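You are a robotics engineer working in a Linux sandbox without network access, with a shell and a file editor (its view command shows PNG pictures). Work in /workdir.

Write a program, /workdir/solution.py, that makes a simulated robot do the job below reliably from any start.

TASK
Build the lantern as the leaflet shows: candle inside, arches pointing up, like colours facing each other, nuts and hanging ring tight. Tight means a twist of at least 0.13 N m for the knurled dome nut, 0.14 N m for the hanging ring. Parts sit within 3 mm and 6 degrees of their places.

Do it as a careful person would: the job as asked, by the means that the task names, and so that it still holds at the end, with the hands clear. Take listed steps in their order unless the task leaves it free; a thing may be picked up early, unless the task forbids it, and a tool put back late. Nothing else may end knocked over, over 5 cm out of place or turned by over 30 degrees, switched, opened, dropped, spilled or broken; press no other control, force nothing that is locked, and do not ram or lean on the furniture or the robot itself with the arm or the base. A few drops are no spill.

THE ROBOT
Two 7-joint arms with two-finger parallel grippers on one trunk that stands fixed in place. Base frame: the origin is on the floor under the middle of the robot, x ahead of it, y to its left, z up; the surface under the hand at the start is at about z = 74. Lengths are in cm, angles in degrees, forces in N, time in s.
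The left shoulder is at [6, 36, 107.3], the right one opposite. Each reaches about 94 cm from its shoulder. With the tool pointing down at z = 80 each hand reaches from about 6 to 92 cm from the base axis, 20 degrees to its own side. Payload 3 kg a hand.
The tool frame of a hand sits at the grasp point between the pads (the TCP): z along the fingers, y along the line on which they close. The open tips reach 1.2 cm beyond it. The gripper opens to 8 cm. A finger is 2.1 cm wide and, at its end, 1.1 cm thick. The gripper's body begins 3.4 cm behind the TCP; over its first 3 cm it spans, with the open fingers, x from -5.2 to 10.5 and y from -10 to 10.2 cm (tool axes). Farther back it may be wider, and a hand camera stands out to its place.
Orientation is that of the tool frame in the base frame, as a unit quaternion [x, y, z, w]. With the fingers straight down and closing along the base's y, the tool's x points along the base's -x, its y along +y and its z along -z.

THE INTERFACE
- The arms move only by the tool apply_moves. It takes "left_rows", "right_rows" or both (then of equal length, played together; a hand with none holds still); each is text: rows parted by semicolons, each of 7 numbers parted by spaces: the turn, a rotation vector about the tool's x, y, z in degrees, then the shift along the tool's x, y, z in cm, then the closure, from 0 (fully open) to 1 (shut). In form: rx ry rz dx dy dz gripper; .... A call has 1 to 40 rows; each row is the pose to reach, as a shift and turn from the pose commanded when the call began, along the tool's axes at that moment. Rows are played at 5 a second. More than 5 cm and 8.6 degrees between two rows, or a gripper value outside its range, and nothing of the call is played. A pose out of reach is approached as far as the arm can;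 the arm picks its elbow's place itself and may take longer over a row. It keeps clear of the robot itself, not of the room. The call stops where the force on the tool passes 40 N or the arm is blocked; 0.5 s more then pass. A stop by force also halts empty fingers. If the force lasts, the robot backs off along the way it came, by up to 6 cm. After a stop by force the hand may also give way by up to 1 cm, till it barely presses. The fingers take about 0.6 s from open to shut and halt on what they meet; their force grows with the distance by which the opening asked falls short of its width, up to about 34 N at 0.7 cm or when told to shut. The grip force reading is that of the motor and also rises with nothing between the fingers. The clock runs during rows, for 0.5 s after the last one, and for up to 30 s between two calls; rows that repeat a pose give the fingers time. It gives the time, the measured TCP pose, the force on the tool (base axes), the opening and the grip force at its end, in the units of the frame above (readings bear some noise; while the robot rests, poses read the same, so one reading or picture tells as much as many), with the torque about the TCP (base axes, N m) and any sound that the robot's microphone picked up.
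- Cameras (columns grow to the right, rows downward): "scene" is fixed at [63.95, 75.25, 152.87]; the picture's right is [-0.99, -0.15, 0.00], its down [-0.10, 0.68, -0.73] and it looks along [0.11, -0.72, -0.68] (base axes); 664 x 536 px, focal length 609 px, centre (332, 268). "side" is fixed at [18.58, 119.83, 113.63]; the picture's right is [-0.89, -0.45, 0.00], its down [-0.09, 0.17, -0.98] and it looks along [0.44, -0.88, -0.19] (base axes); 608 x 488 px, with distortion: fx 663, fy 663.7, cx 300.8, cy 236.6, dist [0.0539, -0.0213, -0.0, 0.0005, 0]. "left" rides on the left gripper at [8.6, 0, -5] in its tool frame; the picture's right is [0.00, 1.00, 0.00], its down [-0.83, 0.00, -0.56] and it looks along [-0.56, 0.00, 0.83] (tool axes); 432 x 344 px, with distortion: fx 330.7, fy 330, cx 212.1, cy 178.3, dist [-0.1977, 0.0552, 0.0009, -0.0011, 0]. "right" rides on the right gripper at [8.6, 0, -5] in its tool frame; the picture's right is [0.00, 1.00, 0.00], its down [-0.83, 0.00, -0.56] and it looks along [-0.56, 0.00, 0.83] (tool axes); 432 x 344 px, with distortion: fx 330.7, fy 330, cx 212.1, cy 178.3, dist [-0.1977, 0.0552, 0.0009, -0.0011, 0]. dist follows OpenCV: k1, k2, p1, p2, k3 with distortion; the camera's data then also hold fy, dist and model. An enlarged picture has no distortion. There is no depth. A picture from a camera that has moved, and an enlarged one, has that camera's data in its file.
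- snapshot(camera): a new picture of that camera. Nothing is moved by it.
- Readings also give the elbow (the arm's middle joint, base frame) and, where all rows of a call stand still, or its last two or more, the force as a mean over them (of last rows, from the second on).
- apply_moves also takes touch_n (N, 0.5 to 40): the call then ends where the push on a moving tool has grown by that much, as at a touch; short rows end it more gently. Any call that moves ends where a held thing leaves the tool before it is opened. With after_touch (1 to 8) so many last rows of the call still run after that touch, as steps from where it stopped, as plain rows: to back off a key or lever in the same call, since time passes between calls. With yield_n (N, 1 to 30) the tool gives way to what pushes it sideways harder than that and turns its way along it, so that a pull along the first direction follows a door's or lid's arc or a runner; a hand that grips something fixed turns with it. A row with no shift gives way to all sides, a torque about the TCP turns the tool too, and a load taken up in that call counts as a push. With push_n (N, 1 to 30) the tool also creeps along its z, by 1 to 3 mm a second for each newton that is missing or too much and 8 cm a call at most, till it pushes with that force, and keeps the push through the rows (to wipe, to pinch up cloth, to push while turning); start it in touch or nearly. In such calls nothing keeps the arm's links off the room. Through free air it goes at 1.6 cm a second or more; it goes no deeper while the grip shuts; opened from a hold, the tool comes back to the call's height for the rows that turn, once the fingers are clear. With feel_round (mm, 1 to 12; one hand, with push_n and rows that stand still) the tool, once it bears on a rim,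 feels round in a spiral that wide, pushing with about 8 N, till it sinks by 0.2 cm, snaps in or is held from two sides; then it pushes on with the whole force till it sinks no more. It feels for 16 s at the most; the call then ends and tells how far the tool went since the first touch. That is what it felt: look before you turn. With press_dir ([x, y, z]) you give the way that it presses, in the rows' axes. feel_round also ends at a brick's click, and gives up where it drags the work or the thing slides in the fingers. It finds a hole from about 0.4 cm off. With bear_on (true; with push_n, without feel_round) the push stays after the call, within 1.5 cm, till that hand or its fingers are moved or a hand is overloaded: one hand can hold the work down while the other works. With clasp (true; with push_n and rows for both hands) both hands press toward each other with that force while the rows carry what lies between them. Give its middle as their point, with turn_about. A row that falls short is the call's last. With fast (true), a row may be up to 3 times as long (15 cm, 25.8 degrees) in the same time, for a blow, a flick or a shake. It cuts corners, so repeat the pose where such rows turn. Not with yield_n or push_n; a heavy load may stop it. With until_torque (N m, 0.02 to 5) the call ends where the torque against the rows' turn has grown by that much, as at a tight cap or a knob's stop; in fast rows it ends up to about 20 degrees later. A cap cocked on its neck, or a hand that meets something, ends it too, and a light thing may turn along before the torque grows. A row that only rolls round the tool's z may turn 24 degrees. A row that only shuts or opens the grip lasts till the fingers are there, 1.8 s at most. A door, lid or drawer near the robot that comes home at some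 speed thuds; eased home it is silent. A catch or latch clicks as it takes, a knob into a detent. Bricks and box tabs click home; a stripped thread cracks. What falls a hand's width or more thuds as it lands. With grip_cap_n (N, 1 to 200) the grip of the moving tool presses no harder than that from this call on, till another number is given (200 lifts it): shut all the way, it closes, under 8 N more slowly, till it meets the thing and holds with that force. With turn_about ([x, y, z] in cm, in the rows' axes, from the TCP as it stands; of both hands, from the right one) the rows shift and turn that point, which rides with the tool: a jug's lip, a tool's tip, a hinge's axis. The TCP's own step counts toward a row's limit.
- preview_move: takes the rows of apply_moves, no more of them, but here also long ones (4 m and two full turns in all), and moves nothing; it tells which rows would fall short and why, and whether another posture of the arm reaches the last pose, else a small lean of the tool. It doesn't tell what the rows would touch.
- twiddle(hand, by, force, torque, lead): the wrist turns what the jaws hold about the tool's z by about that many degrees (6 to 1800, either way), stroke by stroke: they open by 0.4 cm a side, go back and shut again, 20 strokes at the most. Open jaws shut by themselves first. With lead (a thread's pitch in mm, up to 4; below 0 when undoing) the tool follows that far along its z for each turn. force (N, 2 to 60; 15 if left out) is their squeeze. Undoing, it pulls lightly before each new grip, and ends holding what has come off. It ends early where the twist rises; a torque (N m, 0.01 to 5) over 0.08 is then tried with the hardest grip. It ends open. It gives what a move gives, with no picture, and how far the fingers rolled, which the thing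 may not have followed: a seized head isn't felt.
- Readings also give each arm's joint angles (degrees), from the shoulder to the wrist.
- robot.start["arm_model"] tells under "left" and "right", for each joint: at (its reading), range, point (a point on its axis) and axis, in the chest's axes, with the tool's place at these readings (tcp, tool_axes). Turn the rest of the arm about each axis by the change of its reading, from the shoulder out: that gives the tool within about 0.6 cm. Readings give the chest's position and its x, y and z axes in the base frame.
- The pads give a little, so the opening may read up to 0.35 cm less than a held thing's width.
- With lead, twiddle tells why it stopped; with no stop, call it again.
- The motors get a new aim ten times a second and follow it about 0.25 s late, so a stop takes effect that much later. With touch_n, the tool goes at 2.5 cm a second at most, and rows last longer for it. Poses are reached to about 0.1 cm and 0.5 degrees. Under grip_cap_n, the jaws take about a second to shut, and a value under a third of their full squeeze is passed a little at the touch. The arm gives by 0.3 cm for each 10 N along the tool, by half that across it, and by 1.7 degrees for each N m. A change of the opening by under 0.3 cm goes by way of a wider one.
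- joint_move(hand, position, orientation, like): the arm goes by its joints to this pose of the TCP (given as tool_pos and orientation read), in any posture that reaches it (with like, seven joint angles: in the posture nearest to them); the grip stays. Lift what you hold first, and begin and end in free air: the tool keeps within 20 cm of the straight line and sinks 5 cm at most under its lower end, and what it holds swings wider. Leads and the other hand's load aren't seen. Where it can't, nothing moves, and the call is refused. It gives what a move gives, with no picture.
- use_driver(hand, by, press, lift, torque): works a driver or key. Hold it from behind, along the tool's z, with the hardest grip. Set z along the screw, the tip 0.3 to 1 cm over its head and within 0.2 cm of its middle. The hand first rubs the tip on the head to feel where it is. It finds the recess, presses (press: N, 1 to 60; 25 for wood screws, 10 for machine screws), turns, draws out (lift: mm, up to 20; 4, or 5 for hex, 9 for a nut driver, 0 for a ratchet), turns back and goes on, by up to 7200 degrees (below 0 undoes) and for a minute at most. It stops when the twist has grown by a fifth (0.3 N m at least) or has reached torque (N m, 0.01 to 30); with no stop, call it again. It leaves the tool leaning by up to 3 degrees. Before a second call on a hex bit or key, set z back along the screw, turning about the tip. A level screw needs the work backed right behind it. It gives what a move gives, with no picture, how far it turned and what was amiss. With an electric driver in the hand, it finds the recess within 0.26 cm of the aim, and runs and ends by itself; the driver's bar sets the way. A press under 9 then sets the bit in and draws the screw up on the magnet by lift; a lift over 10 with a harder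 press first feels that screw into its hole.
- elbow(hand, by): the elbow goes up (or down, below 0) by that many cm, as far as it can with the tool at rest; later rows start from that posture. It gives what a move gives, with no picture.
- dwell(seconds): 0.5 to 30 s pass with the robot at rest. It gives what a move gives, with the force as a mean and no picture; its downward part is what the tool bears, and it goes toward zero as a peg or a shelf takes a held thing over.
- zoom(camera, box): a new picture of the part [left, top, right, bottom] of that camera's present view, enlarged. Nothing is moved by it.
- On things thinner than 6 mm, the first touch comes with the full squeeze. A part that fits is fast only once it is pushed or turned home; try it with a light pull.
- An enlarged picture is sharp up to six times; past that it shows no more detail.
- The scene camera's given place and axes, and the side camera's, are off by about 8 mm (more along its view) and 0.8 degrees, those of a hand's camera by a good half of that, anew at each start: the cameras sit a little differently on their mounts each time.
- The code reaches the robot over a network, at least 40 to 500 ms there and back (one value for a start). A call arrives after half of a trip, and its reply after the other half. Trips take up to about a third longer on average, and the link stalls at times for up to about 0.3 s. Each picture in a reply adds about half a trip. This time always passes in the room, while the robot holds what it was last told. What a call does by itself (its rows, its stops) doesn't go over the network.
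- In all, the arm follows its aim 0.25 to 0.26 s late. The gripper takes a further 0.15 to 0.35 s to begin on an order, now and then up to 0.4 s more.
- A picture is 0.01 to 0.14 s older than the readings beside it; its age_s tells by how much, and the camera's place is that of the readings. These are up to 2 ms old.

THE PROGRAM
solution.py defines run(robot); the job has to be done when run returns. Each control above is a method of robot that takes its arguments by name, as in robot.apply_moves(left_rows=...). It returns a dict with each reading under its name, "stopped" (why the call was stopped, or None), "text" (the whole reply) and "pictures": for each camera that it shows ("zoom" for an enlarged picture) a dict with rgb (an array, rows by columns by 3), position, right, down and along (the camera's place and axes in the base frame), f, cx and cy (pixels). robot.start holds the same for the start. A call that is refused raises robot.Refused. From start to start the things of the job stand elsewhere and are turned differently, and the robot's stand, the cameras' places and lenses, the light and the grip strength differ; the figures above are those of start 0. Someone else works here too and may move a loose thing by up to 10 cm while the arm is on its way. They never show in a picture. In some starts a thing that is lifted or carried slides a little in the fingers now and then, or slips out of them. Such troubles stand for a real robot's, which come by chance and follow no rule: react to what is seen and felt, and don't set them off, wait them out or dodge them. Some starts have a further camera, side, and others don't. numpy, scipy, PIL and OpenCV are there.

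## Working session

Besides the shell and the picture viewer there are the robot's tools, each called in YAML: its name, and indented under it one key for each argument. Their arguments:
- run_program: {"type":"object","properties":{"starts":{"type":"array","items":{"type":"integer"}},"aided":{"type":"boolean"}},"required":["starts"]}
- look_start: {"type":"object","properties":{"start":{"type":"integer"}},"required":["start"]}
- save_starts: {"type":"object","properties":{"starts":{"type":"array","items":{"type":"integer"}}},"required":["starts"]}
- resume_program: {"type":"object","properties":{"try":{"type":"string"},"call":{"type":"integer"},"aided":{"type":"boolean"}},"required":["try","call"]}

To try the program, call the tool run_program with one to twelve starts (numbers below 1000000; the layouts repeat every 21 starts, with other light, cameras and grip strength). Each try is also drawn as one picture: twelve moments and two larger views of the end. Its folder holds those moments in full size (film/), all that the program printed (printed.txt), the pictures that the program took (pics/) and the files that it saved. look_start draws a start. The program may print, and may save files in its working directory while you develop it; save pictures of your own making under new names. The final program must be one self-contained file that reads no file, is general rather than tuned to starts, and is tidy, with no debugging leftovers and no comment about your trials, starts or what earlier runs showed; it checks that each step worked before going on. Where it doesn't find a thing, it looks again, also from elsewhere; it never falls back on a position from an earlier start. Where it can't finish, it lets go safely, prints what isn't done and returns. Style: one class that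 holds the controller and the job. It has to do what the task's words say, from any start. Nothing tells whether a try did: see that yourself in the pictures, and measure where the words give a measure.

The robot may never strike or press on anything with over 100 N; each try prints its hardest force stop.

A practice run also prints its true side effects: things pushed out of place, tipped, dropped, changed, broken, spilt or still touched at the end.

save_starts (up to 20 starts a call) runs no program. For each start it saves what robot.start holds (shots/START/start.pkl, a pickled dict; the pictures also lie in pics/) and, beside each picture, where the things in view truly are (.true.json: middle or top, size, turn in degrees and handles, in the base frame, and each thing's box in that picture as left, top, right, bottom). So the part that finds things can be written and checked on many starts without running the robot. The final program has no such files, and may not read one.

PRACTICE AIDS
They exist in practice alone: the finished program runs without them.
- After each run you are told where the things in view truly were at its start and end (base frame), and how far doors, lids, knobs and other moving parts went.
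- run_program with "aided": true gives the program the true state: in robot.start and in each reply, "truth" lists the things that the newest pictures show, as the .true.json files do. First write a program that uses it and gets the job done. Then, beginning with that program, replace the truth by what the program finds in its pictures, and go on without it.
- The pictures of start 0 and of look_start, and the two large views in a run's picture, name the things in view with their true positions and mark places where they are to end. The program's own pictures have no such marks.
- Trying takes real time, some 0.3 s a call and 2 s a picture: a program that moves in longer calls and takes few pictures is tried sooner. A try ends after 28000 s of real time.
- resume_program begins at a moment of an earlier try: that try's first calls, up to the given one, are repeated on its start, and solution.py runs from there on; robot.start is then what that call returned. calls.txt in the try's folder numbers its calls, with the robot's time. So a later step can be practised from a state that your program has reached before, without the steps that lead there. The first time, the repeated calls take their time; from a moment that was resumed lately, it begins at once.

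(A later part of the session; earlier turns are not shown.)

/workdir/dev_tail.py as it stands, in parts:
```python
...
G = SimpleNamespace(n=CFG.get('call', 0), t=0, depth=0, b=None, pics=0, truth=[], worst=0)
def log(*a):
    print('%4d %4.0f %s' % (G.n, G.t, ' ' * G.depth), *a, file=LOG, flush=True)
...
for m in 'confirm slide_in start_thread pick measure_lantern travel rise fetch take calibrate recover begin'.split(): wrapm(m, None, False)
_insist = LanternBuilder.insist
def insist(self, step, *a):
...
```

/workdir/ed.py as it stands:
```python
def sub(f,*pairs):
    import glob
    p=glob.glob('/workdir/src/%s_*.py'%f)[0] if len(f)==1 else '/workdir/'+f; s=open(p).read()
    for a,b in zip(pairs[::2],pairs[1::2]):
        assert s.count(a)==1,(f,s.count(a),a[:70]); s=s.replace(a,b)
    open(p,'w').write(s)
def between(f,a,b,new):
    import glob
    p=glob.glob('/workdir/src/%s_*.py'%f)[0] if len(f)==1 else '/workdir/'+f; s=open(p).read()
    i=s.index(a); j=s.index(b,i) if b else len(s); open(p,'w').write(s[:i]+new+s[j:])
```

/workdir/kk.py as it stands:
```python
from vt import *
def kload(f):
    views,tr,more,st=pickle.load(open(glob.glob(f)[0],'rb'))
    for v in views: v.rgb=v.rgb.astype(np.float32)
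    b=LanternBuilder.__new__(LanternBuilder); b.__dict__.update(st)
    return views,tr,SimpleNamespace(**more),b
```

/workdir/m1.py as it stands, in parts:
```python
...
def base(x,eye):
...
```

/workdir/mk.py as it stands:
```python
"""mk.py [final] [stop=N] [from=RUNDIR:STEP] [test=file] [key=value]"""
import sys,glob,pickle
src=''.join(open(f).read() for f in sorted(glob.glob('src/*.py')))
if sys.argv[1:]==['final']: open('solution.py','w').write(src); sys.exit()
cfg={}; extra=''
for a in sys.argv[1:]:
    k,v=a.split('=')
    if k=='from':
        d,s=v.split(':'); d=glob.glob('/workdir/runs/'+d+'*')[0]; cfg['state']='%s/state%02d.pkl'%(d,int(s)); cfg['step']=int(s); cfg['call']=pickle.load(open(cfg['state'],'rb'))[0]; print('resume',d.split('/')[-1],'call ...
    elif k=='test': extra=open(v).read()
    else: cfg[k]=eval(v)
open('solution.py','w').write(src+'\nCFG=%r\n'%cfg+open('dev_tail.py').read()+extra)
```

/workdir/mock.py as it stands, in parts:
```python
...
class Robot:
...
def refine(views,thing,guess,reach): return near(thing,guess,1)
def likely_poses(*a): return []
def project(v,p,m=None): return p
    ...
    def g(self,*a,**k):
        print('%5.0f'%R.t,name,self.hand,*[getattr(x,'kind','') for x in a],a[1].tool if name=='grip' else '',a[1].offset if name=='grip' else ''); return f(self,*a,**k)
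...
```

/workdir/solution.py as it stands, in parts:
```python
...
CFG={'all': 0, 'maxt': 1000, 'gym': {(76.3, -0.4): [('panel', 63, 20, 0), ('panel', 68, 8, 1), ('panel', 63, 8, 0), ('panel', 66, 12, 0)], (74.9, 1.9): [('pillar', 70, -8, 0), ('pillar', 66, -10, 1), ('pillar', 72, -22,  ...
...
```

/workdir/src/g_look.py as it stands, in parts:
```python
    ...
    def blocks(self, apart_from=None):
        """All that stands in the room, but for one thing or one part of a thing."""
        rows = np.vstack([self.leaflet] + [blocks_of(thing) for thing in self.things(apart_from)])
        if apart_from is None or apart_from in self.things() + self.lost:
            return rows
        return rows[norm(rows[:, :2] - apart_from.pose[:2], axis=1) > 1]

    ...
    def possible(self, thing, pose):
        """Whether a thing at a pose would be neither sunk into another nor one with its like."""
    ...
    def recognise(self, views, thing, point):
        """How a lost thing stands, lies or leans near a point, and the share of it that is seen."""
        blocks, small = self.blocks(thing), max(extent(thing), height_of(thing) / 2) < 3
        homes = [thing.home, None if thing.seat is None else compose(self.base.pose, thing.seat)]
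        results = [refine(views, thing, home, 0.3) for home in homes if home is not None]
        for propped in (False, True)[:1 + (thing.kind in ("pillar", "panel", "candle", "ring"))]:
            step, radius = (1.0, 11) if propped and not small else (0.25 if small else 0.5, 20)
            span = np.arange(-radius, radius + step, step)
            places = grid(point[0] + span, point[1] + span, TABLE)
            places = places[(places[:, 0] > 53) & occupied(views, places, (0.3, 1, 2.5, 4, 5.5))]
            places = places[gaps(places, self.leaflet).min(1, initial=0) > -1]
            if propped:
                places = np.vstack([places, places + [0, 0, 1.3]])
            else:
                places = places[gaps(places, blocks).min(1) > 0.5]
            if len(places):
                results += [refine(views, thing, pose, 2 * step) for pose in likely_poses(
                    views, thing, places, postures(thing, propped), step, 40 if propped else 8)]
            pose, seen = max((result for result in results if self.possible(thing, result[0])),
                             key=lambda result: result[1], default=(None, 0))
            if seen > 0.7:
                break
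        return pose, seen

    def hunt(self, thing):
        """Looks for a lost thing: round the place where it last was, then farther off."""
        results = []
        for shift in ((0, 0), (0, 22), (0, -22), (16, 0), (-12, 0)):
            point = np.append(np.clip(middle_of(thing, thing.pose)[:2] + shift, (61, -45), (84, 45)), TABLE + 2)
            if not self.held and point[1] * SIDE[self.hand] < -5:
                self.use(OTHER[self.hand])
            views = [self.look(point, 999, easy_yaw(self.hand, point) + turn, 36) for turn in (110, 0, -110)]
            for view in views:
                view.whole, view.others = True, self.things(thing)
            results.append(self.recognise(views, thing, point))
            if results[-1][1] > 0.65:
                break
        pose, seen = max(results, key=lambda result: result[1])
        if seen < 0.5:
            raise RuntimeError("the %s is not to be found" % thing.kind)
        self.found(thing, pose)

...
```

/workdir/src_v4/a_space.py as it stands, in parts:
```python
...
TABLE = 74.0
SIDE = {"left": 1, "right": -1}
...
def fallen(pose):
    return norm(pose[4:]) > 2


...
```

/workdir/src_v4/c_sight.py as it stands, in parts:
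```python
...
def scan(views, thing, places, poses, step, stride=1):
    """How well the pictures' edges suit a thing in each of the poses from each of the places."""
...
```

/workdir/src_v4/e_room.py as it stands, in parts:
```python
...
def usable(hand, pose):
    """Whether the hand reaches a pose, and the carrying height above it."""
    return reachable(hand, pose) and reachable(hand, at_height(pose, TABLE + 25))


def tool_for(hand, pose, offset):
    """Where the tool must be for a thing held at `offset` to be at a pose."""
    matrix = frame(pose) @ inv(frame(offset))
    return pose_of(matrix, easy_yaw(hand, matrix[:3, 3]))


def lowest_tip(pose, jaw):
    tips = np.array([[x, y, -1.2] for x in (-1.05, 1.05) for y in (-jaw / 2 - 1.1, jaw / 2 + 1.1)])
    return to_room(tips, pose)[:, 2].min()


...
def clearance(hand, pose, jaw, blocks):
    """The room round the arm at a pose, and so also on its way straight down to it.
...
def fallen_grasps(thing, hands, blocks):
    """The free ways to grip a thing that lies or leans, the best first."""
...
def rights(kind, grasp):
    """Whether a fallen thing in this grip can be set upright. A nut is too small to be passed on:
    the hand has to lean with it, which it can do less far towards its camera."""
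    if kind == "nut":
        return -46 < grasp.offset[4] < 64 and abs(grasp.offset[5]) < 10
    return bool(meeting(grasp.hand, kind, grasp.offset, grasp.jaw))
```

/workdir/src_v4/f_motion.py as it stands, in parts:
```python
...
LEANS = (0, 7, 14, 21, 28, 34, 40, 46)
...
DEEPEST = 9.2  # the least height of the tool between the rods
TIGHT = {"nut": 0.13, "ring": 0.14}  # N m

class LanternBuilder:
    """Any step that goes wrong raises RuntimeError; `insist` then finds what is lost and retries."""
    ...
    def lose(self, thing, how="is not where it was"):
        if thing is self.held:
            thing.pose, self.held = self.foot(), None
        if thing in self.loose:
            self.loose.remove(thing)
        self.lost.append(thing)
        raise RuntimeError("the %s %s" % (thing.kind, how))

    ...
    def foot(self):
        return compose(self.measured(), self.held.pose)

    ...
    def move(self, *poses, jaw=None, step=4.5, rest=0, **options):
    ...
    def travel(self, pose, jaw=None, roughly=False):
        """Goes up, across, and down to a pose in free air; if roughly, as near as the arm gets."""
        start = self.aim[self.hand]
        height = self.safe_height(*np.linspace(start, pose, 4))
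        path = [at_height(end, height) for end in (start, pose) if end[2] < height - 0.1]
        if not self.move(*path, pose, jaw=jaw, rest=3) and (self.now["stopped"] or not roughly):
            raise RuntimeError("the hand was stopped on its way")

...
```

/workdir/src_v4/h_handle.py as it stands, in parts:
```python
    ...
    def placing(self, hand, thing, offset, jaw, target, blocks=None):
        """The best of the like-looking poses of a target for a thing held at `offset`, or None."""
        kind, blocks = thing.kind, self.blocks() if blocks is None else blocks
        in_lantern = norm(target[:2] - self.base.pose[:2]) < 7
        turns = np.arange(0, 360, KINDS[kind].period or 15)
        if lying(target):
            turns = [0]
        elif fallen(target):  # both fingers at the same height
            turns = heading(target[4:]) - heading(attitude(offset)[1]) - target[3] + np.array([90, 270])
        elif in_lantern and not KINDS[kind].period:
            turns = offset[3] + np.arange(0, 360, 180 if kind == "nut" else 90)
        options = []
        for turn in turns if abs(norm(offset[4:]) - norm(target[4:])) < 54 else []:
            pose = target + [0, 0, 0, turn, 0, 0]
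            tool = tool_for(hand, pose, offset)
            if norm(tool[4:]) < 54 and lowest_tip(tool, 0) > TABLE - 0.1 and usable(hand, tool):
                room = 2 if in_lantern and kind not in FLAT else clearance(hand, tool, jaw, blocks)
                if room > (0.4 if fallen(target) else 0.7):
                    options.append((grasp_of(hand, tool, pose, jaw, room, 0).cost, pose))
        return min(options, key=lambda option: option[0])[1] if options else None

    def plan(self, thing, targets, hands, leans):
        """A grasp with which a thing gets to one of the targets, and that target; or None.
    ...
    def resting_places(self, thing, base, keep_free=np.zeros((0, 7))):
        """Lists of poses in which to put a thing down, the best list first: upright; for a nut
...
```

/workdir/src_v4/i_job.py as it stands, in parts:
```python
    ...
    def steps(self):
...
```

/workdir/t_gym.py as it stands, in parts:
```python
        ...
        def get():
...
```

```bash
cd /workdir; python3 - <<'EOF'
from ed import *
sub('c','''def likely_poses(''','''def weigh(views, thing, guess, reach):
    """As `refine`, with a score that clutter earns less easily: edges must run the right way."""
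    pose, seen = refine(views, thing, guess, reach)
    return pose, (seen + scan(views, thing, pose[None, :3], pose[None] * [0, 0, 0, 1, 1, 1], 0.06).item()) / 2


def likely_poses(''')
sub('g','results = [refine(views, thing, home, 0.3) for home','results = [weigh(views, thing, home, 0.3) for home',
'results += [refine(views, thing, pose, 2 * step)','results += [weigh(views, thing, pose, 2 * step)',
'''            pose, seen = max((result for result in results if self.possible(thing, result[0])),
                             key=lambda result: result[1], default=(None, 0))
            if seen > 0.7:
                break
        return pose, seen''','''            pose, score = max((result for result in results if self.possible(thing, result[0])),
                              key=lambda result: result[1], default=(None, 0))
            if score > SURE:
                break
        return pose, score''',
'near a point, and the share of it that is seen."""','near a point, and the score of that pose."""',
'results[-1][1] > 0.65','results[-1][1] > SURE',
'''        pose, seen = max(results, key=lambda result: result[1])
        if seen < 0.5:
            raise RuntimeError("the %s is not to''','''        pose, score = max(results, key=lambda result: result[1])
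        if score < 0.44:
            raise RuntimeError("the %s is not to''')
sub('f','TIGHT = {','SURE = 0.53  # the score at which the search for a lost thing ends\nTIGHT = {')
EOF
sed -n 66,100p runs/028_start13/log.txt | cut -c1-250; cat mock.py
```

```text
 129  297       located ring [ 65.26  20.91  75.18 174.05   6.66 100.49] 
 129  297      grip l ring view
 138  316       . l [65.29 18.82 75.2 ] F [0.4, 0.9, -0.1] T 0.01 w 5.77 {'touch_n': 2} stopped in row 14 (left hand): the force on the tool changed by as much as was asked; the commanded pose now lies on the row's line, as far along as t
 140  319       gripped True [ 65.14  18.68  75.22 -46.52   0.06  -0.15] w 4.21 25.4 offset [ -1.55   1.64  -0.02 220.43 -68.33  74.03]
 141  320     set_aside l [[ 62.26  30.    75.1   88.93 101.03  -0.  ] [ 62.26  30.    75.1   88.93 101.03  -0.  ] [ 58.87  31.96  75.1  208.93 -50.51  87.49] [ 65.45  33.73  75.1  138.93  64.94  77.39]]
 141  320      !! set_aside there is no room to put the ring down
 141  320  Trouble there is no room to put the ring down
 141  320   set_aside l
 141  320    !! set_aside there is no room to put the ring down
 141  320  Trouble there is no room to put the ring down
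 141  320   set_aside l
 141  320    !! set_aside there is no room to put the ring down
 141  320  Trouble there is no room to put the ring down
 141  320   set_aside l
 141  320    !! set_aside there is no room to put the ring down
 141  320  Trouble there is no room to put the ring down
 141  320  ======== gym roof 62 -26 0
 141  320  set_aside l
 141  320   !! set_aside there is no room to put the ring down
 141  320  Traceback (most recent call last):
  File "solution.py", line 2134, in run
    if 'test' in globals(): test(b)
                            ~~~~^^^
  File "solution.py", line 2160, in test
    if b.held and b.held.kind != kind: b.set_aside()
                                       ~~~~~~~~~~~^^
  File "solution.py", line 2042, in g
    try: r = f(self, *a, **k)
             ~^^^^^^^^^^^^^^^
  File "solution.py", line 1445, in set_aside
    raise RuntimeError("there is no room to put the %s down" % thing.kind)
RuntimeError: there is no room to put the ring down

"""Logic test: kinematic robot, perception replaced by the truth. mock.py START [p_drop] [seed]"""
import warnings; warnings.simplefilter('ignore')
import sys,os,json,glob,pickle,time,traceback
exec(''.join(open(f).read() for f in sorted(glob.glob('/workdir/src/*.py'))))
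np.set_printoptions(precision=2,suppress=True,linewidth=170)
N=int(sys.argv[1]); P=float(sys.argv[2]) if len(sys.argv)>2 else 0; rng=np.random.default_rng([N,int(sys.argv[3]) if len(sys.argv)>3 else 0])
V=os.environ.get('V')
import re,copy
_f=sorted(f for f in glob.glob('/workdir/runs/*/state01.pkl') if int(re.search(r'start(\d+)',f)[1])%21==N and f>'/workdir/runs/024')
if not _f: sys.exit()
_s=pickle.load(open(_f[-1],'rb'))[1]; LEAF=_s['leaflet']
W=[thing_of(t.kind,at_height(t.pose,TABLE)) for t in [_s['base'],*_s['holder'].values(),*_s['loose']]]
for h in _s['holder'].values():
    for k,p in enumerate(h.parts): W.append(thing_of(p.kind,compose(h.pose,p.pose),red=None if p.kind=='pillar' else k%2==0))
def of(k): return [t for t in W if t.kind==k]
BASE=of('base')[0]
class Refused(Exception): pass
class Robot:
    Refused=Refused
    def __init__(s):
        st=pickle.load(open('/workdir/shots/%d/start.pkl'%N,'rb')); s.t=0; s.n=0; s.drops=0; s.force=False
        s.pose={h:make_pose(st[h+'_tool_pos'],st[h+'_tool_pos'][2]) for h in SIDE}; s.w={h:8. for h in SIDE}; s.held={h:None for h in SIDE}; s.off={}; s.start=s.reply()
    def reply(s,stopped=None,text=''):
        o=dict(stopped=stopped,text=text,time_s=s.t)
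        for h in SIDE:
            p=s.pose[h]; o[h+'_tool_pos']=list(p[:3]); o[h+'_orientation']=list(Rotation.from_matrix(attitude(p)@DOWN).as_quat()); o[h+'_width']=s.w[h]
            o[h+'_wrist_torque']=[0,0,.3*bool(s.held[h] and getattr(s.held[h],'turned',0)>1510)]; o[h+'_joint angles']=[0]*6+[SIDE[h]*(p[3]-azimuth(h,p))]
        return o
    def floor(s,t):
        r=relative(BASE.pose,t.pose); rod=min(norm(r[:2]-x) for x in RODS)
        if t.kind=='nut' and rod<.2: return TABLE+12.5 if getattr(t,'on',0) else TABLE+12.97
        if t.kind=='ring' and norm(r[:2])<.2: return TABLE+16.2 if getattr(t,'on',0) else TABLE+16.75
        if t.kind=='roof' and norm(r[:2])<.3: return TABLE+12.1
        if abs(r[:2]).max()<5.7 and t is not BASE: return TABLE+SEAT.get(t.kind,PLATE)
        return TABLE
    def low(s,t): return t.pose[2] if norm(t.pose[4:])<3 else to_room(hull(t.kind),t.pose)[:,2].min()
    def drop(s,t):
        lean=rng.choice([l for l in KINDS[t.kind].rests if l%180]); 
        for _ in range(999):
            xy=t.pose[:2]+rng.normal(0,4.5,2); p=np.r_[xy,TABLE,0,0,0]+resting(t,lean,rng.uniform(0,360))
            if xy[0]>57 and gaps(to_room(hull(t.kind),p),np.vstack([LEAF]+[blocks_of(o) for o in W if o is not t])).min()>.1: break
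        t.pose=p; s.drops+=1; s.last=(t.kind,p.copy(),gaps(middle_of(t,p)[None],blocks_of(BASE)[:1]).min()); print('   DROP',t.kind,p)
    def apply_moves(s,touch_n=None,until_torque=None,**kw):
        h='left' if 'left_rows' in kw else 'right'; rows=np.array([[float(x) for x in r.split()] for r in kw[h+'_rows'].split(';')])
        assert 1<=len(rows)<=40,len(rows); s.n+=1; s.t+=.9
        p0=s.pose[h]; A=attitude(p0)@DOWN; prev=np.zeros(7); text=''
        for r in rows:
            d=(Rotation.from_rotvec(prev[:3],degrees=True).inv()*Rotation.from_rotvec(r[:3],degrees=True)).as_rotvec(degrees=True)
            assert norm(r[3:6]-prev[3:6])<=5 and (norm(d)<=8.6 or (norm(d[:2])<.3 and norm(d)<=24)) and 0<=r[6]<=1,(d,r,prev); prev=r
        for r in rows:
            m=np.eye(4); m[:3,:3]=A@Rotation.from_rotvec(r[:3],degrees=True).as_matrix()@DOWN; m[:3,3]=p0[:3]+A@r[3:6]
            old=s.pose[h]; p=s.pose[h]=pose_of(m,old[3]); jaw=8*(1-r[6]); s.t+=max(.2,norm(p[:3]-old[:3])/2.5*bool(touch_n)); t=s.held[h]
            if norm(wrist(h,p))>72.2 or roll_room(h,p)<0: print('   REACH',h,p,norm(wrist(h,p)),roll_room(h,p))
            if jaw>0 and t:
                s.held[h]=None; s.t+=.6
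                if t is not BASE and t not in s.held.values() and not getattr(t,'on',0):
                    if norm(t.pose[4:])<25:
                        if t.kind in('nut','ring') and s.floor(t)>80: t.on=1; t.turned=0
                        t.pose=make_pose(t.pose,s.floor(t),t.pose[3])
                        if t.kind=='panel' and s.floor(t)==TABLE: s.drop(t)
                t=None
            if jaw==0 and s.w[h]>0 and not t and (h,'shut') not in s.off:
                c=[(abs(to_own(to_room(hull(o.kind) if o.kind!='roof' else np.array([[0,0,3.9]]),o.pose),p))/[1.3,s.w[h]/2+.1,1.6]).max(1).min() for o in W]; s.t+=.6
                if min(c)<1:
                    t=s.held[h]=W[int(np.argmin(c))]; s.off[h]=relative(p,t.pose); s.w[h]=KINDS[t.kind].width if norm(s.off[h][4:])<1 and t is not BASE else max(.3,s.w[h]-1.7 if s.w[h]<8 else 7.3)
                    if t.kind in('ring','roof'): s.w[h]=KINDS[t.kind].width
                    s.slip=t.kind not in('base','roof') and not getattr(t,'on',0) and (rng.random()<P and s.drops<4 or s.force and not s.drops); s.path=0; s.when=rng.uniform(3,32)
            if not t: s.w[h]=jaw
            if t is BASE:
                rod=min((to_room(np.r_[x,0],t.pose) for x in RODS),key=lambda q:norm(q[:2]-old[:2])); step=p[:2]-old[:2]
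                yaw=t.pose[3]+wrap(heading(rod[:2]+step-t.pose[:2])-heading(rod[:2]-t.pose[:2])); new=make_pose(rod[:2]+step-norm(RODS[0])*along(heading(rod[:2]+step-t.pose[:2])),TABLE,yaw)
                for o in W:
                    if o is not t and abs(relative(t.pose,o.pose)[:2]).max()<5.7: o.pose=compose(new,relative(t.pose,o.pose))
                t.pose=new
            elif t and getattr(t,'on',0):
                t.turned+=old[3]-p[3]; full=1500; t.pose[3]+=p[3]-old[3]; t.pose[2]=s.floor(t)+.47*max(0,1-t.turned/full)
                if until_torque and t.turned>full+10: return s.reply('torque','torque grew')
            elif t:
                t.pose=compose(p,s.off[h]); gap=s.low(t)-s.floor(t)
                if gap<-.03 and p[2]<old[2]-.01 and touch_n: p[2]-=gap; t.pose[2]-=gap; return s.reply('touch')
                s.path+=norm(p[:3]-old[:3])
                if s.slip and 2<gap and s.path>s.when and s.held[OTHER[h]] is None: s.drop(t); s.held[h]=None; s.w[h]=0; return s.reply('left','left the tool')
            if not t and jaw==0 and (touch_n or 'push_n' in kw):
                for o in W:
                    if o.kind in FLAT and fallen(o.pose):
                        B=to_room(np.array([[x,0,z] for z in np.arange(.5,10.2,.5) for x in (np.arange(-3,3.1,.5) if o.kind=='panel' else [0])]),o.pose); top=B[:,2].max()+KINDS[o.kind].width/2
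                        if norm(B[:,:2]-old[:2],axis=1).min()<2 and lowest_tip(p,0)<top+.02:
                            if touch_n: p[2]+=top-lowest_tip(p,0); return s.reply('touch')
                            o.pose[:2]+=p[:2]-old[:2]
            if not t and touch_n and lowest_tip(p,s.w[h])<TABLE: p[2]+=TABLE-lowest_tip(p,s.w[h]); return s.reply('touch')
        return s.reply()
def near(thing,pose,r):
    c=[t for t in of(thing.kind) if norm(middle_of(thing_of(t.kind),t.pose)-middle_of(thing_of(t.kind),pose))<r]
    if not c: return pose,0.
    t=min(c,key=lambda t:norm(t.pose[:3]-pose[:3])); p=t.pose.copy()
    if not fallen(p): p[3]=pose[3]+(wrap(p[3]-pose[3],KINDS[t.kind].period) if KINDS[t.kind].period else 0)
    return p,.9
def search(views,thing,pose,radius,turn):
    p,seen=near(thing,pose,radius+.8); return (pose,0.) if fallen(p) else (p,seen)
def refine(views,thing,guess,reach): return near(thing,guess,1)
def likely_poses(*a): return []
def project(v,p,m=None): return p
def sample(rgb,p):
    t=min(of('panel'),key=lambda t:norm(t.pose[:2]-p[0,3,:2])); return np.array([[[100+50*bool(t.red),120,1.]]])
L=LanternBuilder
def pic(self,point,size): R.t+=.6; R.n+=1; return SimpleNamespace(rgb=None)
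L.picture=pic
def cal(self,v): self.mount[self.hand][0]=1; R.t+=15
L.calibrate=cal
def survey(self,views):
    self.leaflet=LEAF
    for k in dict.fromkeys(t.kind for t in self.lost):
        for t,w in zip([t for t in self.lost if t.kind==k],of(k)): self.found(t,w.pose.copy())
L.survey=survey
def recognise(self,views,thing,point):
    alike=[compose(w.pose,p.pose) for w in self.things() for p in w.parts if p.kind==thing.kind]+[o.pose for o in self.loose if o.kind==thing.kind]
    c=[t for t in of(thing.kind) if norm(t.pose[:2]-point[:2])<20 and all(norm(t.pose[:3]-a[:3])>1 for a in alike)]
    return c[0].pose.copy() if c else None
L.recognise=recognise
def ins(self,doubt=1): R.t+=.6; R.n+=1
L.inspect_held=ins
L.withstands_pull=lambda self: True
def wrapm(name):
    f=getattr(L,name)
    def g(self,*a,**k):
        print('%5.0f'%R.t,name,self.hand,*[getattr(x,'kind','') for x in a],a[1].tool if name=='grip' else '',a[1].offset if name=='grip' else ''); return f(self,*a,**k)
    setattr(L,name,g)
if V:
    for m in 'grip hand_over set_aside relocate pull_base hunt confirm slide'.split(): wrapm(m)
if os.environ.get('FORK'):
    _ins=L.insist; STEP=[0]; ONLY=os.environ.get('ONLY')
    def insist(self,step,*a):
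        global rng
        STEP[0]+=1
        for k in range(int(os.environ['FORK'])):
            if STEP[0]==1 or (ONLY and ONLY!='%d.%d'%(STEP[0],k)) or (os.environ.get('STEPS') and str(STEP[0]) not in os.environ['STEPS'].split(',')): continue
            sys.stdout.flush()
            if os.fork(): os.wait(); continue
            import io
            rng=np.random.default_rng([N,STEP[0],k]); R.force=True; t=R.t; c=time.time(); so=sys.stdout
            if not ONLY: sys.stdout=io.StringIO()
            try: ok=_ins(self,step,*a)
            except Exception: ok=False; print(traceback.format_exc()[-400:])
            txt='' if ONLY else sys.stdout.getvalue(); sys.stdout=so
            if R.drops: print('RES',N,'%d.%d'%(STEP[0],k),'ok' if ok else 'FAIL',*R.last[:2],'gap %.1f'%R.last[2],'drops',R.drops,'t %.0f cpu %.0f'%(R.t-t,time.time()-c),'REACH' if 'REACH' in txt else '','' if ok else txt.strip().split('\n')[-1],flush=True)
            if not ok: pickle.dump(({k:v for k,v in self.__dict__.items() if k not in ('robot','now')},txt),open('v/f_%d_%d.%d.pkl'%(N,STEP[0],k),'wb'))
            os._exit(0)
        if ONLY and STEP[0]>=int(ONLY.split('.')[0]): sys.exit()
        return _ins(self,step,*a)
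    L.insist=insist
R=Robot(); t0=time.time(); run(R)
print('start',N,'robot s %.0f'%R.t,'calls',R.n,'cpu %.0f'%(time.time()-t0),'in place',sum(abs(relative(BASE.pose,t.pose)[:2]).max()<5 for t in W)-1,'of',len(W)-3)
```

```bash
cd /workdir; sed -i 's/return c\[0\].pose.copy() if c else None/return (c[0].pose.copy(),.9) if c else (None,0)/' mock.py; cat > t8.py <<'EOF'
from kk import *
views,tr,m,b=kload('runs/028_start13/k0129_locring.pkl')
t=[x for x in b.loose if x.kind=='ring'][0]; print(t.pose)
print([(x.kind,x.pose[:2]) for x in b.loose])
print('fallen',[(g.hand,g.tool,rights('ring',g)) for g in fallen_grasps(t,SIDE,b.blocks(t))][:5])
for L in b.resting_places(t,b.base.pose):
    r=L and b.plan(t,L,['left'],LEANS); print(len(L), r and (r[0].tool,r[0].offset,r[0].jaw,r[1]))
    if r: break
off=np.array([-1.55,1.64,-0.02,220.43,-68.33,74.03]); b.loose.remove(t)
for x in L:
    tool=tool_for('left',x,off); print(x,tool,lowest_tip(tool,0),usable('left',tool),clearance('left',tool,5.8,b.blocks()))
EOF
python3 t8.py
```

```text
[ 65.26  20.91  75.18 174.05   6.66 100.49]
[('cup', array([66.8, 17.4])), ('candle', array([81.2,  0.8])), ('nut', array([ 72.2, -17.6])), ('nut', array([ 65. , -10.6])), ('nut', array([ 60. , -13.8])), ('nut', array([ 76.4, -10.2])), ('roof', array([ 60.99, -26.06])), ('ring', array([65.26, 20.91]))]
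fallen []
60 None
4 (array([ 65.21,  18.75,  75.25, -46.35,   0.  ,  -0.  ]), array([ -1.53,   1.53,  -0.07, 220.4 , -68.12,  74.18]), np.float64(5.7722799115836825), array([ 62.26,  30.  ,  75.08,  87.84, 100.71,   0.  ]))
[ 62.26  30.    75.08  87.84 100.71   0.  ] [  60.     29.97   75.1  -132.73   -0.04   -0.11] 73.89681629580875 True 3.7950921727201177
[ 58.87  31.96  75.08 207.84 -50.35  87.22] [ 60.02  30.02  75.1  -12.73   0.12   0.03] 73.89681629580875 True 3.7950921727201177
[ 65.45  33.73  75.08 137.84  64.73  77.15] [ 64.02  31.99  75.1  -82.73   0.06  -0.1 ] 73.89681629580875 True 2.45565076338789
[ 62.87  30.04  75.08 -32.16 -50.35 -87.22] [ 63.98  32.01  75.1  107.27  -0.08   0.09] 73.89681629580875 False 2.129165350574982
```

```bash
cd /workdir; python3 - <<'EOF'
from ed import *
sub('h','''        """The best of the like-looking poses of a target for a thing held at `offset`, or None."""
        kind, blocks = thing.kind, self.blocks() if blocks is None else blocks
''','''        """The best of the like-looking poses of a target for a thing held at `offset`, or None.
        Less room is asked once it is held, since a grip is never quite as planned."""
        kind, blocks = thing.kind, self.blocks() if blocks is None else blocks
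        slack = 0.3 * bool(self.held)
''','lowest_tip(tool, 0) > TABLE - 0.1 and','lowest_tip(tool, 0) > TABLE - 0.1 - slack and',
'if room > (0.4 if fallen(target) else 0.7):','if room > (0.4 if fallen(target) else 0.7) - slack:')
sub('f','''        if not self.move(*path, pose, jaw=jaw, rest=3) and (self.now["stopped"] or not roughly):
''','''        through = self.move(*path, pose, jaw=jaw, step=3 if self.held else 4.5, rest=3)
        if not through and (self.now["stopped"] or not roughly):
''')
sub('dev_tail.py','''_insist = LanternBuilder.insist''','''_play = LanternBuilder.play
G.count = {}; G.armed = None; G.last = None
def play(self, steps, **o):
    t = self.held
    if t is not None and t is not G.last and 'chaos' in CFG:
        G.last = t; n = G.count[t.kind] = G.count.get(t.kind, 0) + 1; G.armed = G.plan.get((t.kind, n))
    if t is None: G.last = G.armed = None
    if G.armed is not None and not o:
        if G.armed < len(steps):
            k = G.armed; G.armed = None; rest = steps[k:k + 2]
            _play(self, steps[:k] + [(p, t.jaw) for p, _ in rest + rest[-1:] * 3])
            log('CHAOS drop', t.kind, self.foot()); self.lose(t, 'was dropped for a test')
        G.armed -= len(steps)
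    return _play(self, steps, **o)
LanternBuilder.play = play
_insist = LanternBuilder.insist''',
'''    try:
        if 'test' in globals()''','''    if 'chaos' in CFG:
        base = [t for t in robot.start['truth'] if 'base' in t['name']][0]['centre']
        G.plan = CFG['chaos'][min(CFG['chaos'], key=lambda k: norm(np.array(k) - base[:2]))]
    try:
        if 'test' in globals()''')
EOF
export OMP_NUM_THREADS=1; (python3 mock.py 15 | tail -3) & (python3 mock.py 18 | tail -3); wait
python3 mk.py nopull=1 maxt=4200 "chaos={(73.3,1.6):{('ring',1):12},(74.9,1.9):{('pillar',1):9,('pillar',4):14},(76.6,-2.3):{('candle',1):7,('pillar',2):12,('nut',5):10},(75.1,0.1):{('ring',1):3,('panel',3):13}}"
```

```text
The lantern is built.
start 18 robot s 1702 calls 656 cpu 27 in place 16 of 16
The lantern is built.
start 15 robot s 1906 calls 727 cpu 60 in place 16 of 16
```

run_program:
  starts: [3,15,16,18]
  aided: true

```text
start 3: the program ran to its end; ended at 2202 s after 1034 calls; force stops 0; side effects: none; picture: runs/029_start3/film.png
truly, at the start (base frame, cm): lantern base middle [73.3, 1.6, 80.6], turned -88.0 degrees; grooved pillar middle [89.0, -20.2, 80.6], turned -125.0 degrees; grooved pillar middle [86.0, -24.5, 80.6], turned -125.0 degrees; grooved pillar middle [83.0, -28.7, 80.6], turned -125.0 degrees; grooved pillar middle [80.0, -33.0, 80.6], turned -125.0 degrees; red glazed panel middle [81.8, 34.5, 80.0], turned 6.0 degrees; green glazed panel middle [82.8, 25.0, 80.0], turned 6.0 degrees; red glazed panel middle [82.3, 29.7, 80.0], turned 6.0 degrees; green glazed panel middle [83.4, 20.2, 80.0], turned 6.0 degrees; candle cup middle [60.5, 2.0, 75.0], turned -116.0 degrees; candle middle [82.6, 10.7, 76.5], turned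 -107.0 degrees; lantern roof middle [62.8, -32.8, 76.5], turned -105.0 degrees; knurled dome nut middle [75.0, -12.0, 75.0], turned -102.0 degrees; knurled dome nut middle [57.1, -16.2, 75.0], turned -101.0 degrees; knurled dome nut middle [80.7, -8.4, 75.0], turned -115.0 degrees; knurled dome nut middle [68.8, -20.8, 75.0], turned -61.0 degrees
truly, at the end (base frame, cm): lantern base middle [62.5, -0.7, 80.6], turned -123.0 degrees; grooved pillar middle [56.7, -2.0, 80.8], turned 147.0 degrees; grooved pillar middle [61.2, 5.1, 80.8], turned -123.0 degrees; grooved pillar middle [68.3, 0.5, 80.8], turned -123.0 degrees; grooved pillar middle [63.8, -6.5, 80.8], turned -123.0 degrees; red glazed panel middle [66.1, -2.9, 80.8], turned -122.0 degrees; green glazed panel middle [64.8, 2.9, 80.8], turned -33.0 degrees; red glazed panel middle [59.0, 1.5, 80.8], turned -123.0 degrees; green glazed panel middle [60.3, -4.3, 80.8], turned -33.0 degrees; candle cup middle [62.6, -0.6, 76.6], turned 123.0 degrees; candle middle [62.7, -0.7, 78.5], turned 131.0 degrees; lantern roof middle [62.5, -0.8, 88.6], turned -33.0 degrees; knurled dome nut middle [63.8, -6.5, 87.5], turned -50.0 degrees; knurled dome nut middle [61.2, 5.1, 87.5], turned -84.0 degrees; knurled dome nut middle [68.3, 0.6, 87.5], turned -143.0 degrees; knurled dome nut middle [56.7, -2.0, 87.5], turned -131.0 degrees
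Trouble: the cup met something on its way down.
Trouble: the ring was dropped for a test.
The lantern is built.

start 15: the program ran to its end; ended at 2641 s after 1173 calls; force stops 0; side effects: none; picture: runs/029_start15/film.png
truly, at the start (base frame, cm): lantern base middle [74.9, 1.9, 80.6], turned -64.0 degrees; grooved pillar middle [82.5, -14.5, 80.6], turned -86.0 degrees; grooved pillar middle [82.8, -19.7, 80.6], turned -86.0 degrees; grooved pillar middle [83.2, -24.9, 80.6], turned -86.0 degrees; grooved pillar middle [83.5, -30.1, 80.6], turned -86.0 degrees; red glazed panel middle [74.9, 38.2, 80.0], turned -18.0 degrees; green glazed panel middle [71.9, 29.1, 80.0], turned -18.0 degrees; red glazed panel middle [73.4, 33.7, 80.0], turned -18.0 degrees; green glazed panel middle [70.4, 24.5, 80.0], turned -18.0 degrees; candle cup middle [62.4, 2.3, 75.0], turned -68.0 degrees; candle middle [68.7, 14.3, 76.5], turned -69.0 degrees; lantern roof middle [65.0, -31.8, 76.5], turned -91.0 degrees; knurled dome nut middle [76.4, -12.9, 75.0], turned -94.0 degrees; knurled dome nut middle [57.6, -7.2, 75.0], turned -94.0 degrees; knurled dome nut middle [64.7, -12.2, 75.0], turned -105.0 degrees; knurled dome nut middle [72.0, -15.4, 75.0], turned -127.0 degrees
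truly, at the end (base frame, cm): lantern base middle [62.9, -8.0, 80.6], turned -79.0 degrees; grooved pillar middle [58.0, -4.7, 80.8], turned -169.0 degrees; grooved pillar middle [59.5, -12.9, 80.8], turned -79.0 degrees; grooved pillar middle [66.3, -3.1, 80.8], turned -79.0 degrees; grooved pillar middle [67.8, -11.4, 80.8], turned -171.0 degrees; red glazed panel middle [67.0, -7.2, 80.8], turned -79.0 degrees; green glazed panel middle [63.7, -12.1, 80.8], turned -169.0 degrees; red glazed panel middle [58.8, -8.7, 80.8], turned -79.0 degrees; green glazed panel middle [62.1, -3.9, 80.8], turned -170.0 degrees; candle cup middle [62.8, -8.0, 76.6], turned -131.0 degrees; candle middle [62.8, -8.0, 78.5], turned 69.0 degrees; lantern roof middle [62.9, -8.0, 88.6], turned -80.0 degrees; knurled dome nut middle [66.2, -3.1, 87.5], turned -43.0 degrees; knurled dome nut middle [67.8, -11.4, 87.5], turned -30.0 degrees; knurled dome nut middle [59.5, -12.9, 87.5], turned -176.0 degrees; knurled dome nut middle [58.0, -4.7, 87.5], turned -11.0 degrees
Trouble: the candle was not gripped.
Trouble: the pillar was dropped for a test.
Trouble: a pillar is not in its rack.
Trouble: the pillar was dropped for a test.
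The lantern is built.

start 16: the program ran to its end; ended at 2925 s after 1198 calls; force stops 0; side effects: none; picture: runs/029_start16/film.png
truly, at the start (base frame, cm): lantern base middle [75.1, 0.1, 80.6], turned -118.0 degrees; grooved pillar middle [82.7, -19.9, 80.6], turned -84.0 degrees; grooved pillar middle [83.3, -25.0, 80.6], turned -84.0 degrees; grooved pillar middle [83.8, -30.2, 80.6], turned -84.0 degrees; grooved pillar middle [84.3, -35.4, 80.6], turned -84.0 degrees; red glazed panel middle [74.0, 37.1, 80.0], turned 39.0 degrees; green glazed panel middle [80.0, 29.7, 80.0], turned 39.0 degrees; red glazed panel middle [77.0, 33.4, 80.0], turned 39.0 degrees; green glazed panel middle [83.0, 25.9, 80.0], turned 39.0 degrees; candle cup middle [61.5, 1.4, 75.0], turned -56.0 degrees; candle middle [72.9, 12.5, 76.5], turned -117.0 degrees; lantern roof middle [63.5, -29.0, 76.5], turned -103.0 degrees; knurled dome nut middle [58.1, -9.8, 75.0], turned -79.0 degrees; knurled dome nut middle [63.5, -8.8, 75.0], turned -121.0 degrees; knurled dome nut middle [62.1, -13.5, 75.0], turned -85.0 degrees; knurled dome nut middle [75.5, -22.6, 75.0], turned -79.0 degrees
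truly, at the end (base frame, cm): lantern base middle [67.5, -0.5, 80.6], turned -129.0 degrees; grooved pillar middle [61.6, -1.1, 80.8], turned -130.0 degrees; grooved pillar middle [66.9, 5.4, 80.8], turned -129.0 degrees; grooved pillar middle [68.1, -6.4, 80.8], turned -129.0 degrees; grooved pillar middle [73.4, 0.1, 80.8], turned -40.0 degrees; red glazed panel middle [70.1, 2.7, 80.8], turned -39.0 degrees; green glazed panel middle [70.8, -3.2, 80.8], turned -130.0 degrees; red glazed panel middle [64.9, -3.7, 80.8], turned -39.0 degrees; green glazed panel middle [64.3, 2.1, 80.8], turned 50.0 degrees; candle cup middle [67.6, -0.5, 76.6], turned -142.0 degrees; candle middle [67.5, -0.5, 78.5], turned -139.0 degrees; lantern roof middle [67.5, -0.5, 88.6], turned -39.0 degrees; knurled dome nut middle [73.4, 0.1, 87.5], turned -78.0 degrees; knurled dome nut middle [68.1, -6.4, 87.5], turned -137.0 degrees; knurled dome nut middle [66.9, 5.4, 87.5], turned -94.0 degrees; knurled dome nut middle [61.6, -1.1, 87.5], turned -135.0 degrees
Trouble: the ring was dropped for a test.
Trouble: the panel was dropped for a test.
Trouble: the nut slipped out of the fingers.
Trouble: the nut slipped out of the fingers.
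Trouble: the nut slipped out of the fingers.
The lantern is built.

start 18: the program ran to its end; ended at 1999 s after 929 calls; force stops 0; side effects: none; picture: runs/029_start18/film.png
truly, at the start (base frame, cm): lantern base middle [76.6, -2.3, 80.6], turned -91.0 degrees; grooved pillar middle [81.9, -20.7, 80.6], turned -55.0 degrees; grooved pillar middle [84.8, -25.0, 80.6], turned -55.0 degrees; grooved pillar middle [87.8, -29.3, 80.6], turned -55.0 degrees; grooved pillar middle [90.7, -33.6, 80.6], turned -55.0 degrees; red glazed panel middle [63.4, 34.5, 80.0], turned 0.0 degrees; green glazed panel middle [63.4, 24.9, 80.0], turned 0.0 degrees; red glazed panel middle [63.4, 29.7, 80.0], turned 0.0 degrees; green glazed panel middle [63.4, 20.1, 80.0], turned 0.0 degrees; candle cup middle [59.2, 9.0, 75.0], turned -114.0 degrees; candle middle [60.3, 0.9, 76.5], turned -121.0 degrees; lantern roof middle [68.8, -32.4, 76.5], turned -105.0 degrees; knurled dome nut middle [74.4, -16.4, 75.0], turned -120.0 degrees; knurled dome nut middle [62.2, -8.6, 75.0], turned -90.0 degrees; knurled dome nut middle [66.8, -10.4, 75.0], turned -69.0 degrees; knurled dome nut middle [72.8, -11.5, 75.0], turned -69.0 degrees
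truly, at the end (base frame, cm): lantern base middle [68.3, -1.0, 80.6], turned -87.0 degrees; grooved pillar middle [72.7, -5.0, 80.8], turned 2.0 degrees; grooved pillar middle [72.3, 3.4, 80.8], turned 3.0 degrees; grooved pillar middle [64.3, -5.4, 80.8], turned 3.0 degrees; grooved pillar middle [63.9, 3.0, 80.8], turned -87.0 degrees; red glazed panel middle [72.4, -0.8, 80.8], turned -87.0 degrees; green glazed panel middle [68.5, -5.1, 80.8], turned 3.0 degrees; red glazed panel middle [64.1, -1.2, 80.8], turned -87.0 degrees; green glazed panel middle [68.0, 3.3, 80.8], turned 3.0 degrees; candle cup middle [68.4, -1.0, 76.6], turned -140.0 degrees; candle middle [68.4, -0.9, 78.5], turned -166.0 degrees; lantern roof middle [68.3, -0.9, 88.6], turned -87.0 degrees; knurled dome nut middle [63.9, 3.0, 87.5], turned 26.0 degrees; knurled dome nut middle [72.3, 3.4, 87.5], turned -107.0 degrees; knurled dome nut middle [63.5, -9.3, 75.0], turned -67.0 degrees; knurled dome nut middle [64.3, -5.4, 87.5], turned -149.0 degrees
Trouble: the candle was dropped for a test.
Trouble: the pillar was dropped for a test.
Trouble: the nut was dropped for a test.
Trouble: the nut cannot be brought within easy reach.
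Trouble: the nut cannot be brought within easy reach.
Trouble: the nut cannot be brought within easy reach.
Trouble: the nut cannot be brought within easy reach.
Trouble: the nut cannot be brought within easy reach.
Trouble: the nut cannot be brought within easy reach.
Trouble: the nut cannot be brought within easy reach.
Trouble: the nut cannot be brought within easy reach.
Trouble: the nut cannot be brought within easy reach.
Trouble: the nut cannot be brought within easy reach.
Not done: tighten a nut, tighten the ring.
```

```bash
cd /workdir; grep -h "PULL" runs/029*/log.txt | awk '{print $4,$5}' | sort | uniq -c; for s in 3 15 16 18; do echo "=== $s"; grep -n "!!\|CHAOS\|== step\|recognised" runs/029_start$s/log.txt | cut -c1-170 | awk '/== step/{printf "[%s t=%s] ", $6, $3; next}{print "\n"$0}' | grep -v '^$' | head -40; done
```

```text
     15 nut True
      3 ring True
=== 3
[1 t=50] 
32: 102  202   !! fit_inside the cup met something on its way down
[2 t=237] [3 t=333] 
71: 201  370       CHAOS drop ring [ 76.99   7.98  89.06 135.22  -5.57  -9.88]
72: 201  370       !! travel the ring was dropped for a test
74: 208  385    ~ recognised ring [ 76.3    4.41  75.09 285.09  46.99  72.21] seen 0.76  None
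[4 t=640] [5 t=703] [6 t=764] [7 t=831] [8 t=890] [9 t=961] [10 t=1018] [11 t=1067] [12 t=1116] [13 t=1200] [14 t=1395] [15 t=1590] [16 t=1796] [17 t=2002] [done t===] 
=== 15
[1 t=51] [2 t=273] 
46: 149  309      !! pick the candle was not gripped
49: 155  322    ~ recognised candle [66.57 13.75 74.01 90.    0.    0.  ] seen 0.80 true d=[0.03 0.05] z=74.0 dyaw=-77 tilt=0 {'name': 'candle', 'centre': [66.6, 13.8, 76
[3 t=452] [4 t=925] 
186: 444  958      CHAOS drop pillar [ 65.6   -8.78  89.   -70.33  -0.13  -0.  ]
187: 444  958      !! travel the pillar was dropped for a test
190: 450  970    ~ recognised pillar [ 79.13 -23.12  74.94 400.15  60.9  -66.71] seen 0.67 true d=[0.01 0.04] z=74.0 dyaw=2 tilt=90 {'name': 'grooved pillar', 'centre': [
[5 t=1082] 
215: 509 1103      !! check_holder a pillar is not in its rack
217: 515 1119    ~ recognised pillar [ 82.8  -19.83  75.35 146.24   0.     0.  ] seen 0.67 true d=[-0.    0.13] z=75.4 dyaw=-0 tilt=0 {'name': 'grooved pillar', 'centre':
225: 536 1188      CHAOS drop pillar [ 61.11 -13.6   88.7  117.54   0.1   -0.2 ]
226: 536 1188      !! travel the pillar was dropped for a test
228: 542 1202    ~ recognised pillar [ 61.13 -13.61  75.53  29.6    0.     0.  ] seen 0.58 true d=[0.07 0.11] z=75.6 dyaw=-2 tilt=0 {'name': 'grooved pillar', 'centre': [
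[6 t=1202] [7 t=1279] [8 t=1340] [9 t=1409] [10 t=1465] [11 t=1525] [12 t=1572] [13 t=1633] [14 t=1838] [15 t=2031] [done t===] [done t===] [done t===] 
=== 16
[1 t=56] [2 t=249] [3 t=312] 
53: 175  349      CHAOS drop ring [81.59 14.46 89.01 71.29 -0.21 -0.2 ]
54: 175  349      !! rise the ring was dropped for a test
56: 181  361    ~ recognised ring [ 81.85  14.55  73.99 251.04   0.     0.  ] seen 0.73  None
[4 t=638] [5 t=710] [6 t=771] [7 t=836] [8 t=897] [9 t=983] [10 t=1044] 
233: 501 1071      CHAOS drop panel [ 73.82  13.88  88.81 -40.6   -0.06   0.1 ]
234: 501 1071      !! travel the panel was dropped for a test
236: 507 1084    ~ recognised panel [ 74.36  14.44  74.28 145.03  48.36  66.05] seen 0.78 true d=[-0.02  0.02] z=74.0 dyaw=-1 tilt=81 {'name': 'green glazed panel', 'cent
[11 t=1305] [12 t=1382] [13 t=1455] [14 t=1674] 
373: 748 1712       !! rise the nut slipped out of the fingers
375: 756 1729    ~ recognised nut [ 60.43 -15.26  73.99  90.     0.     0.  ] seen 0.76 true d=[-0.13 -0.04] z=74.0 dyaw=128 tilt=0 {'name': 'knurled dome nut', 'centre':
[15 t=1954] 
433: 852 1994       !! rise the nut slipped out of the fingers
437: 860 2013    ~ recognised nut [64.97 26.76 73.98 90.    0.    0.  ] seen 0.55 true d=[-0.27  0.04] z=73.6 dyaw=66 tilt=88 {'name': 'knurled dome nut', 'centre': [64.7
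[16 t=2250] 
502: 969 2307        !! rise the nut slipped out of the fingers
504: 977 2322    ~ recognised nut [ 65.39  27.79  74.9  151.28  42.2   78.17] seen 0.62 true d=[-0.01 -0.01] z=73.6 dyaw=-0 tilt=88 {'name': 'knurled dome nut', 'centre':
[done t===] [done t===] 
=== 18
[1 t=51] 
17:  45  102        CHAOS drop candle [ 60.68 -11.11  88.79 -23.83   0.08  -0.08]
18:  45  102        !! travel the candle was dropped for a test
24:  53  120    ~ recognised candle [ 56.96  -7.15  75.39 105.    88.51  20.86] seen 0.78 true d=[0.07 0.03] z=73.8 dyaw=178 tilt=90 {'name': 'candle', 'centre': [54.6, -
[2 t=293] [3 t=439] [4 t=712] [5 t=771] 
309: 389  799      CHAOS drop pillar [ 70.25 -11.8   88.88  -9.13  -0.27  -1.53]
310: 389  799      !! travel the pillar was dropped for a test
317: 397  817    ~ recognised pillar [ 70.11 -11.28  74.02  80.72   0.     0.  ] seen 0.76 true d=[-0.01 -0.02] z=74.0 dyaw=-1 tilt=0 {'name': 'grooved pillar', 'centre':
[6 t=887] [7 t=946] [8 t=1003] [9 t=1069] [10 t=1125] [11 t=1183] [12 t=1236] [13 t=1298] 
599: 688 1331      CHAOS drop nut [63.34 -7.54 92.54  9.64  0.09 -0.01]
600: 688 1331      !! travel the nut was dropped for a test
607: 696 1350    ~ recognised nut [63.4  -9.29 74.02 90.    0.    0.  ] seen 0.77 true d=[ 0.1  -0.01] z=74.0 dyaw=-157 tilt=0 {'name': 'knurled dome nut', 'centre': [63.
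[14 t=1564] [15 t=1762] [16 t=1963] 
963: 927 1963      !! relocate the nut cannot be brought within easy reach
967: 928 1970      !! relocate the nut cannot be brought within easy reach
970: 928 1970      !! relocate the nut cannot be brought within easy reach
973: 928 1970      !! relocate the nut cannot be brought within easy reach
976: 928 1970      !! relocate the nut cannot be brought within easy reach
979: 928 1970      !! relocate the nut cannot be brought within easy reach
982: 928 1970      !! relocate the nut cannot be brought within easy reach
985: 928 1970      !! relocate the nut cannot be brought within easy reach
988: 928 1970      !! relocate the nut cannot be brought within easy reach
991: 928 1970      !! relocate the nut cannot be brought within easy reach
[17 t=1970] 
```

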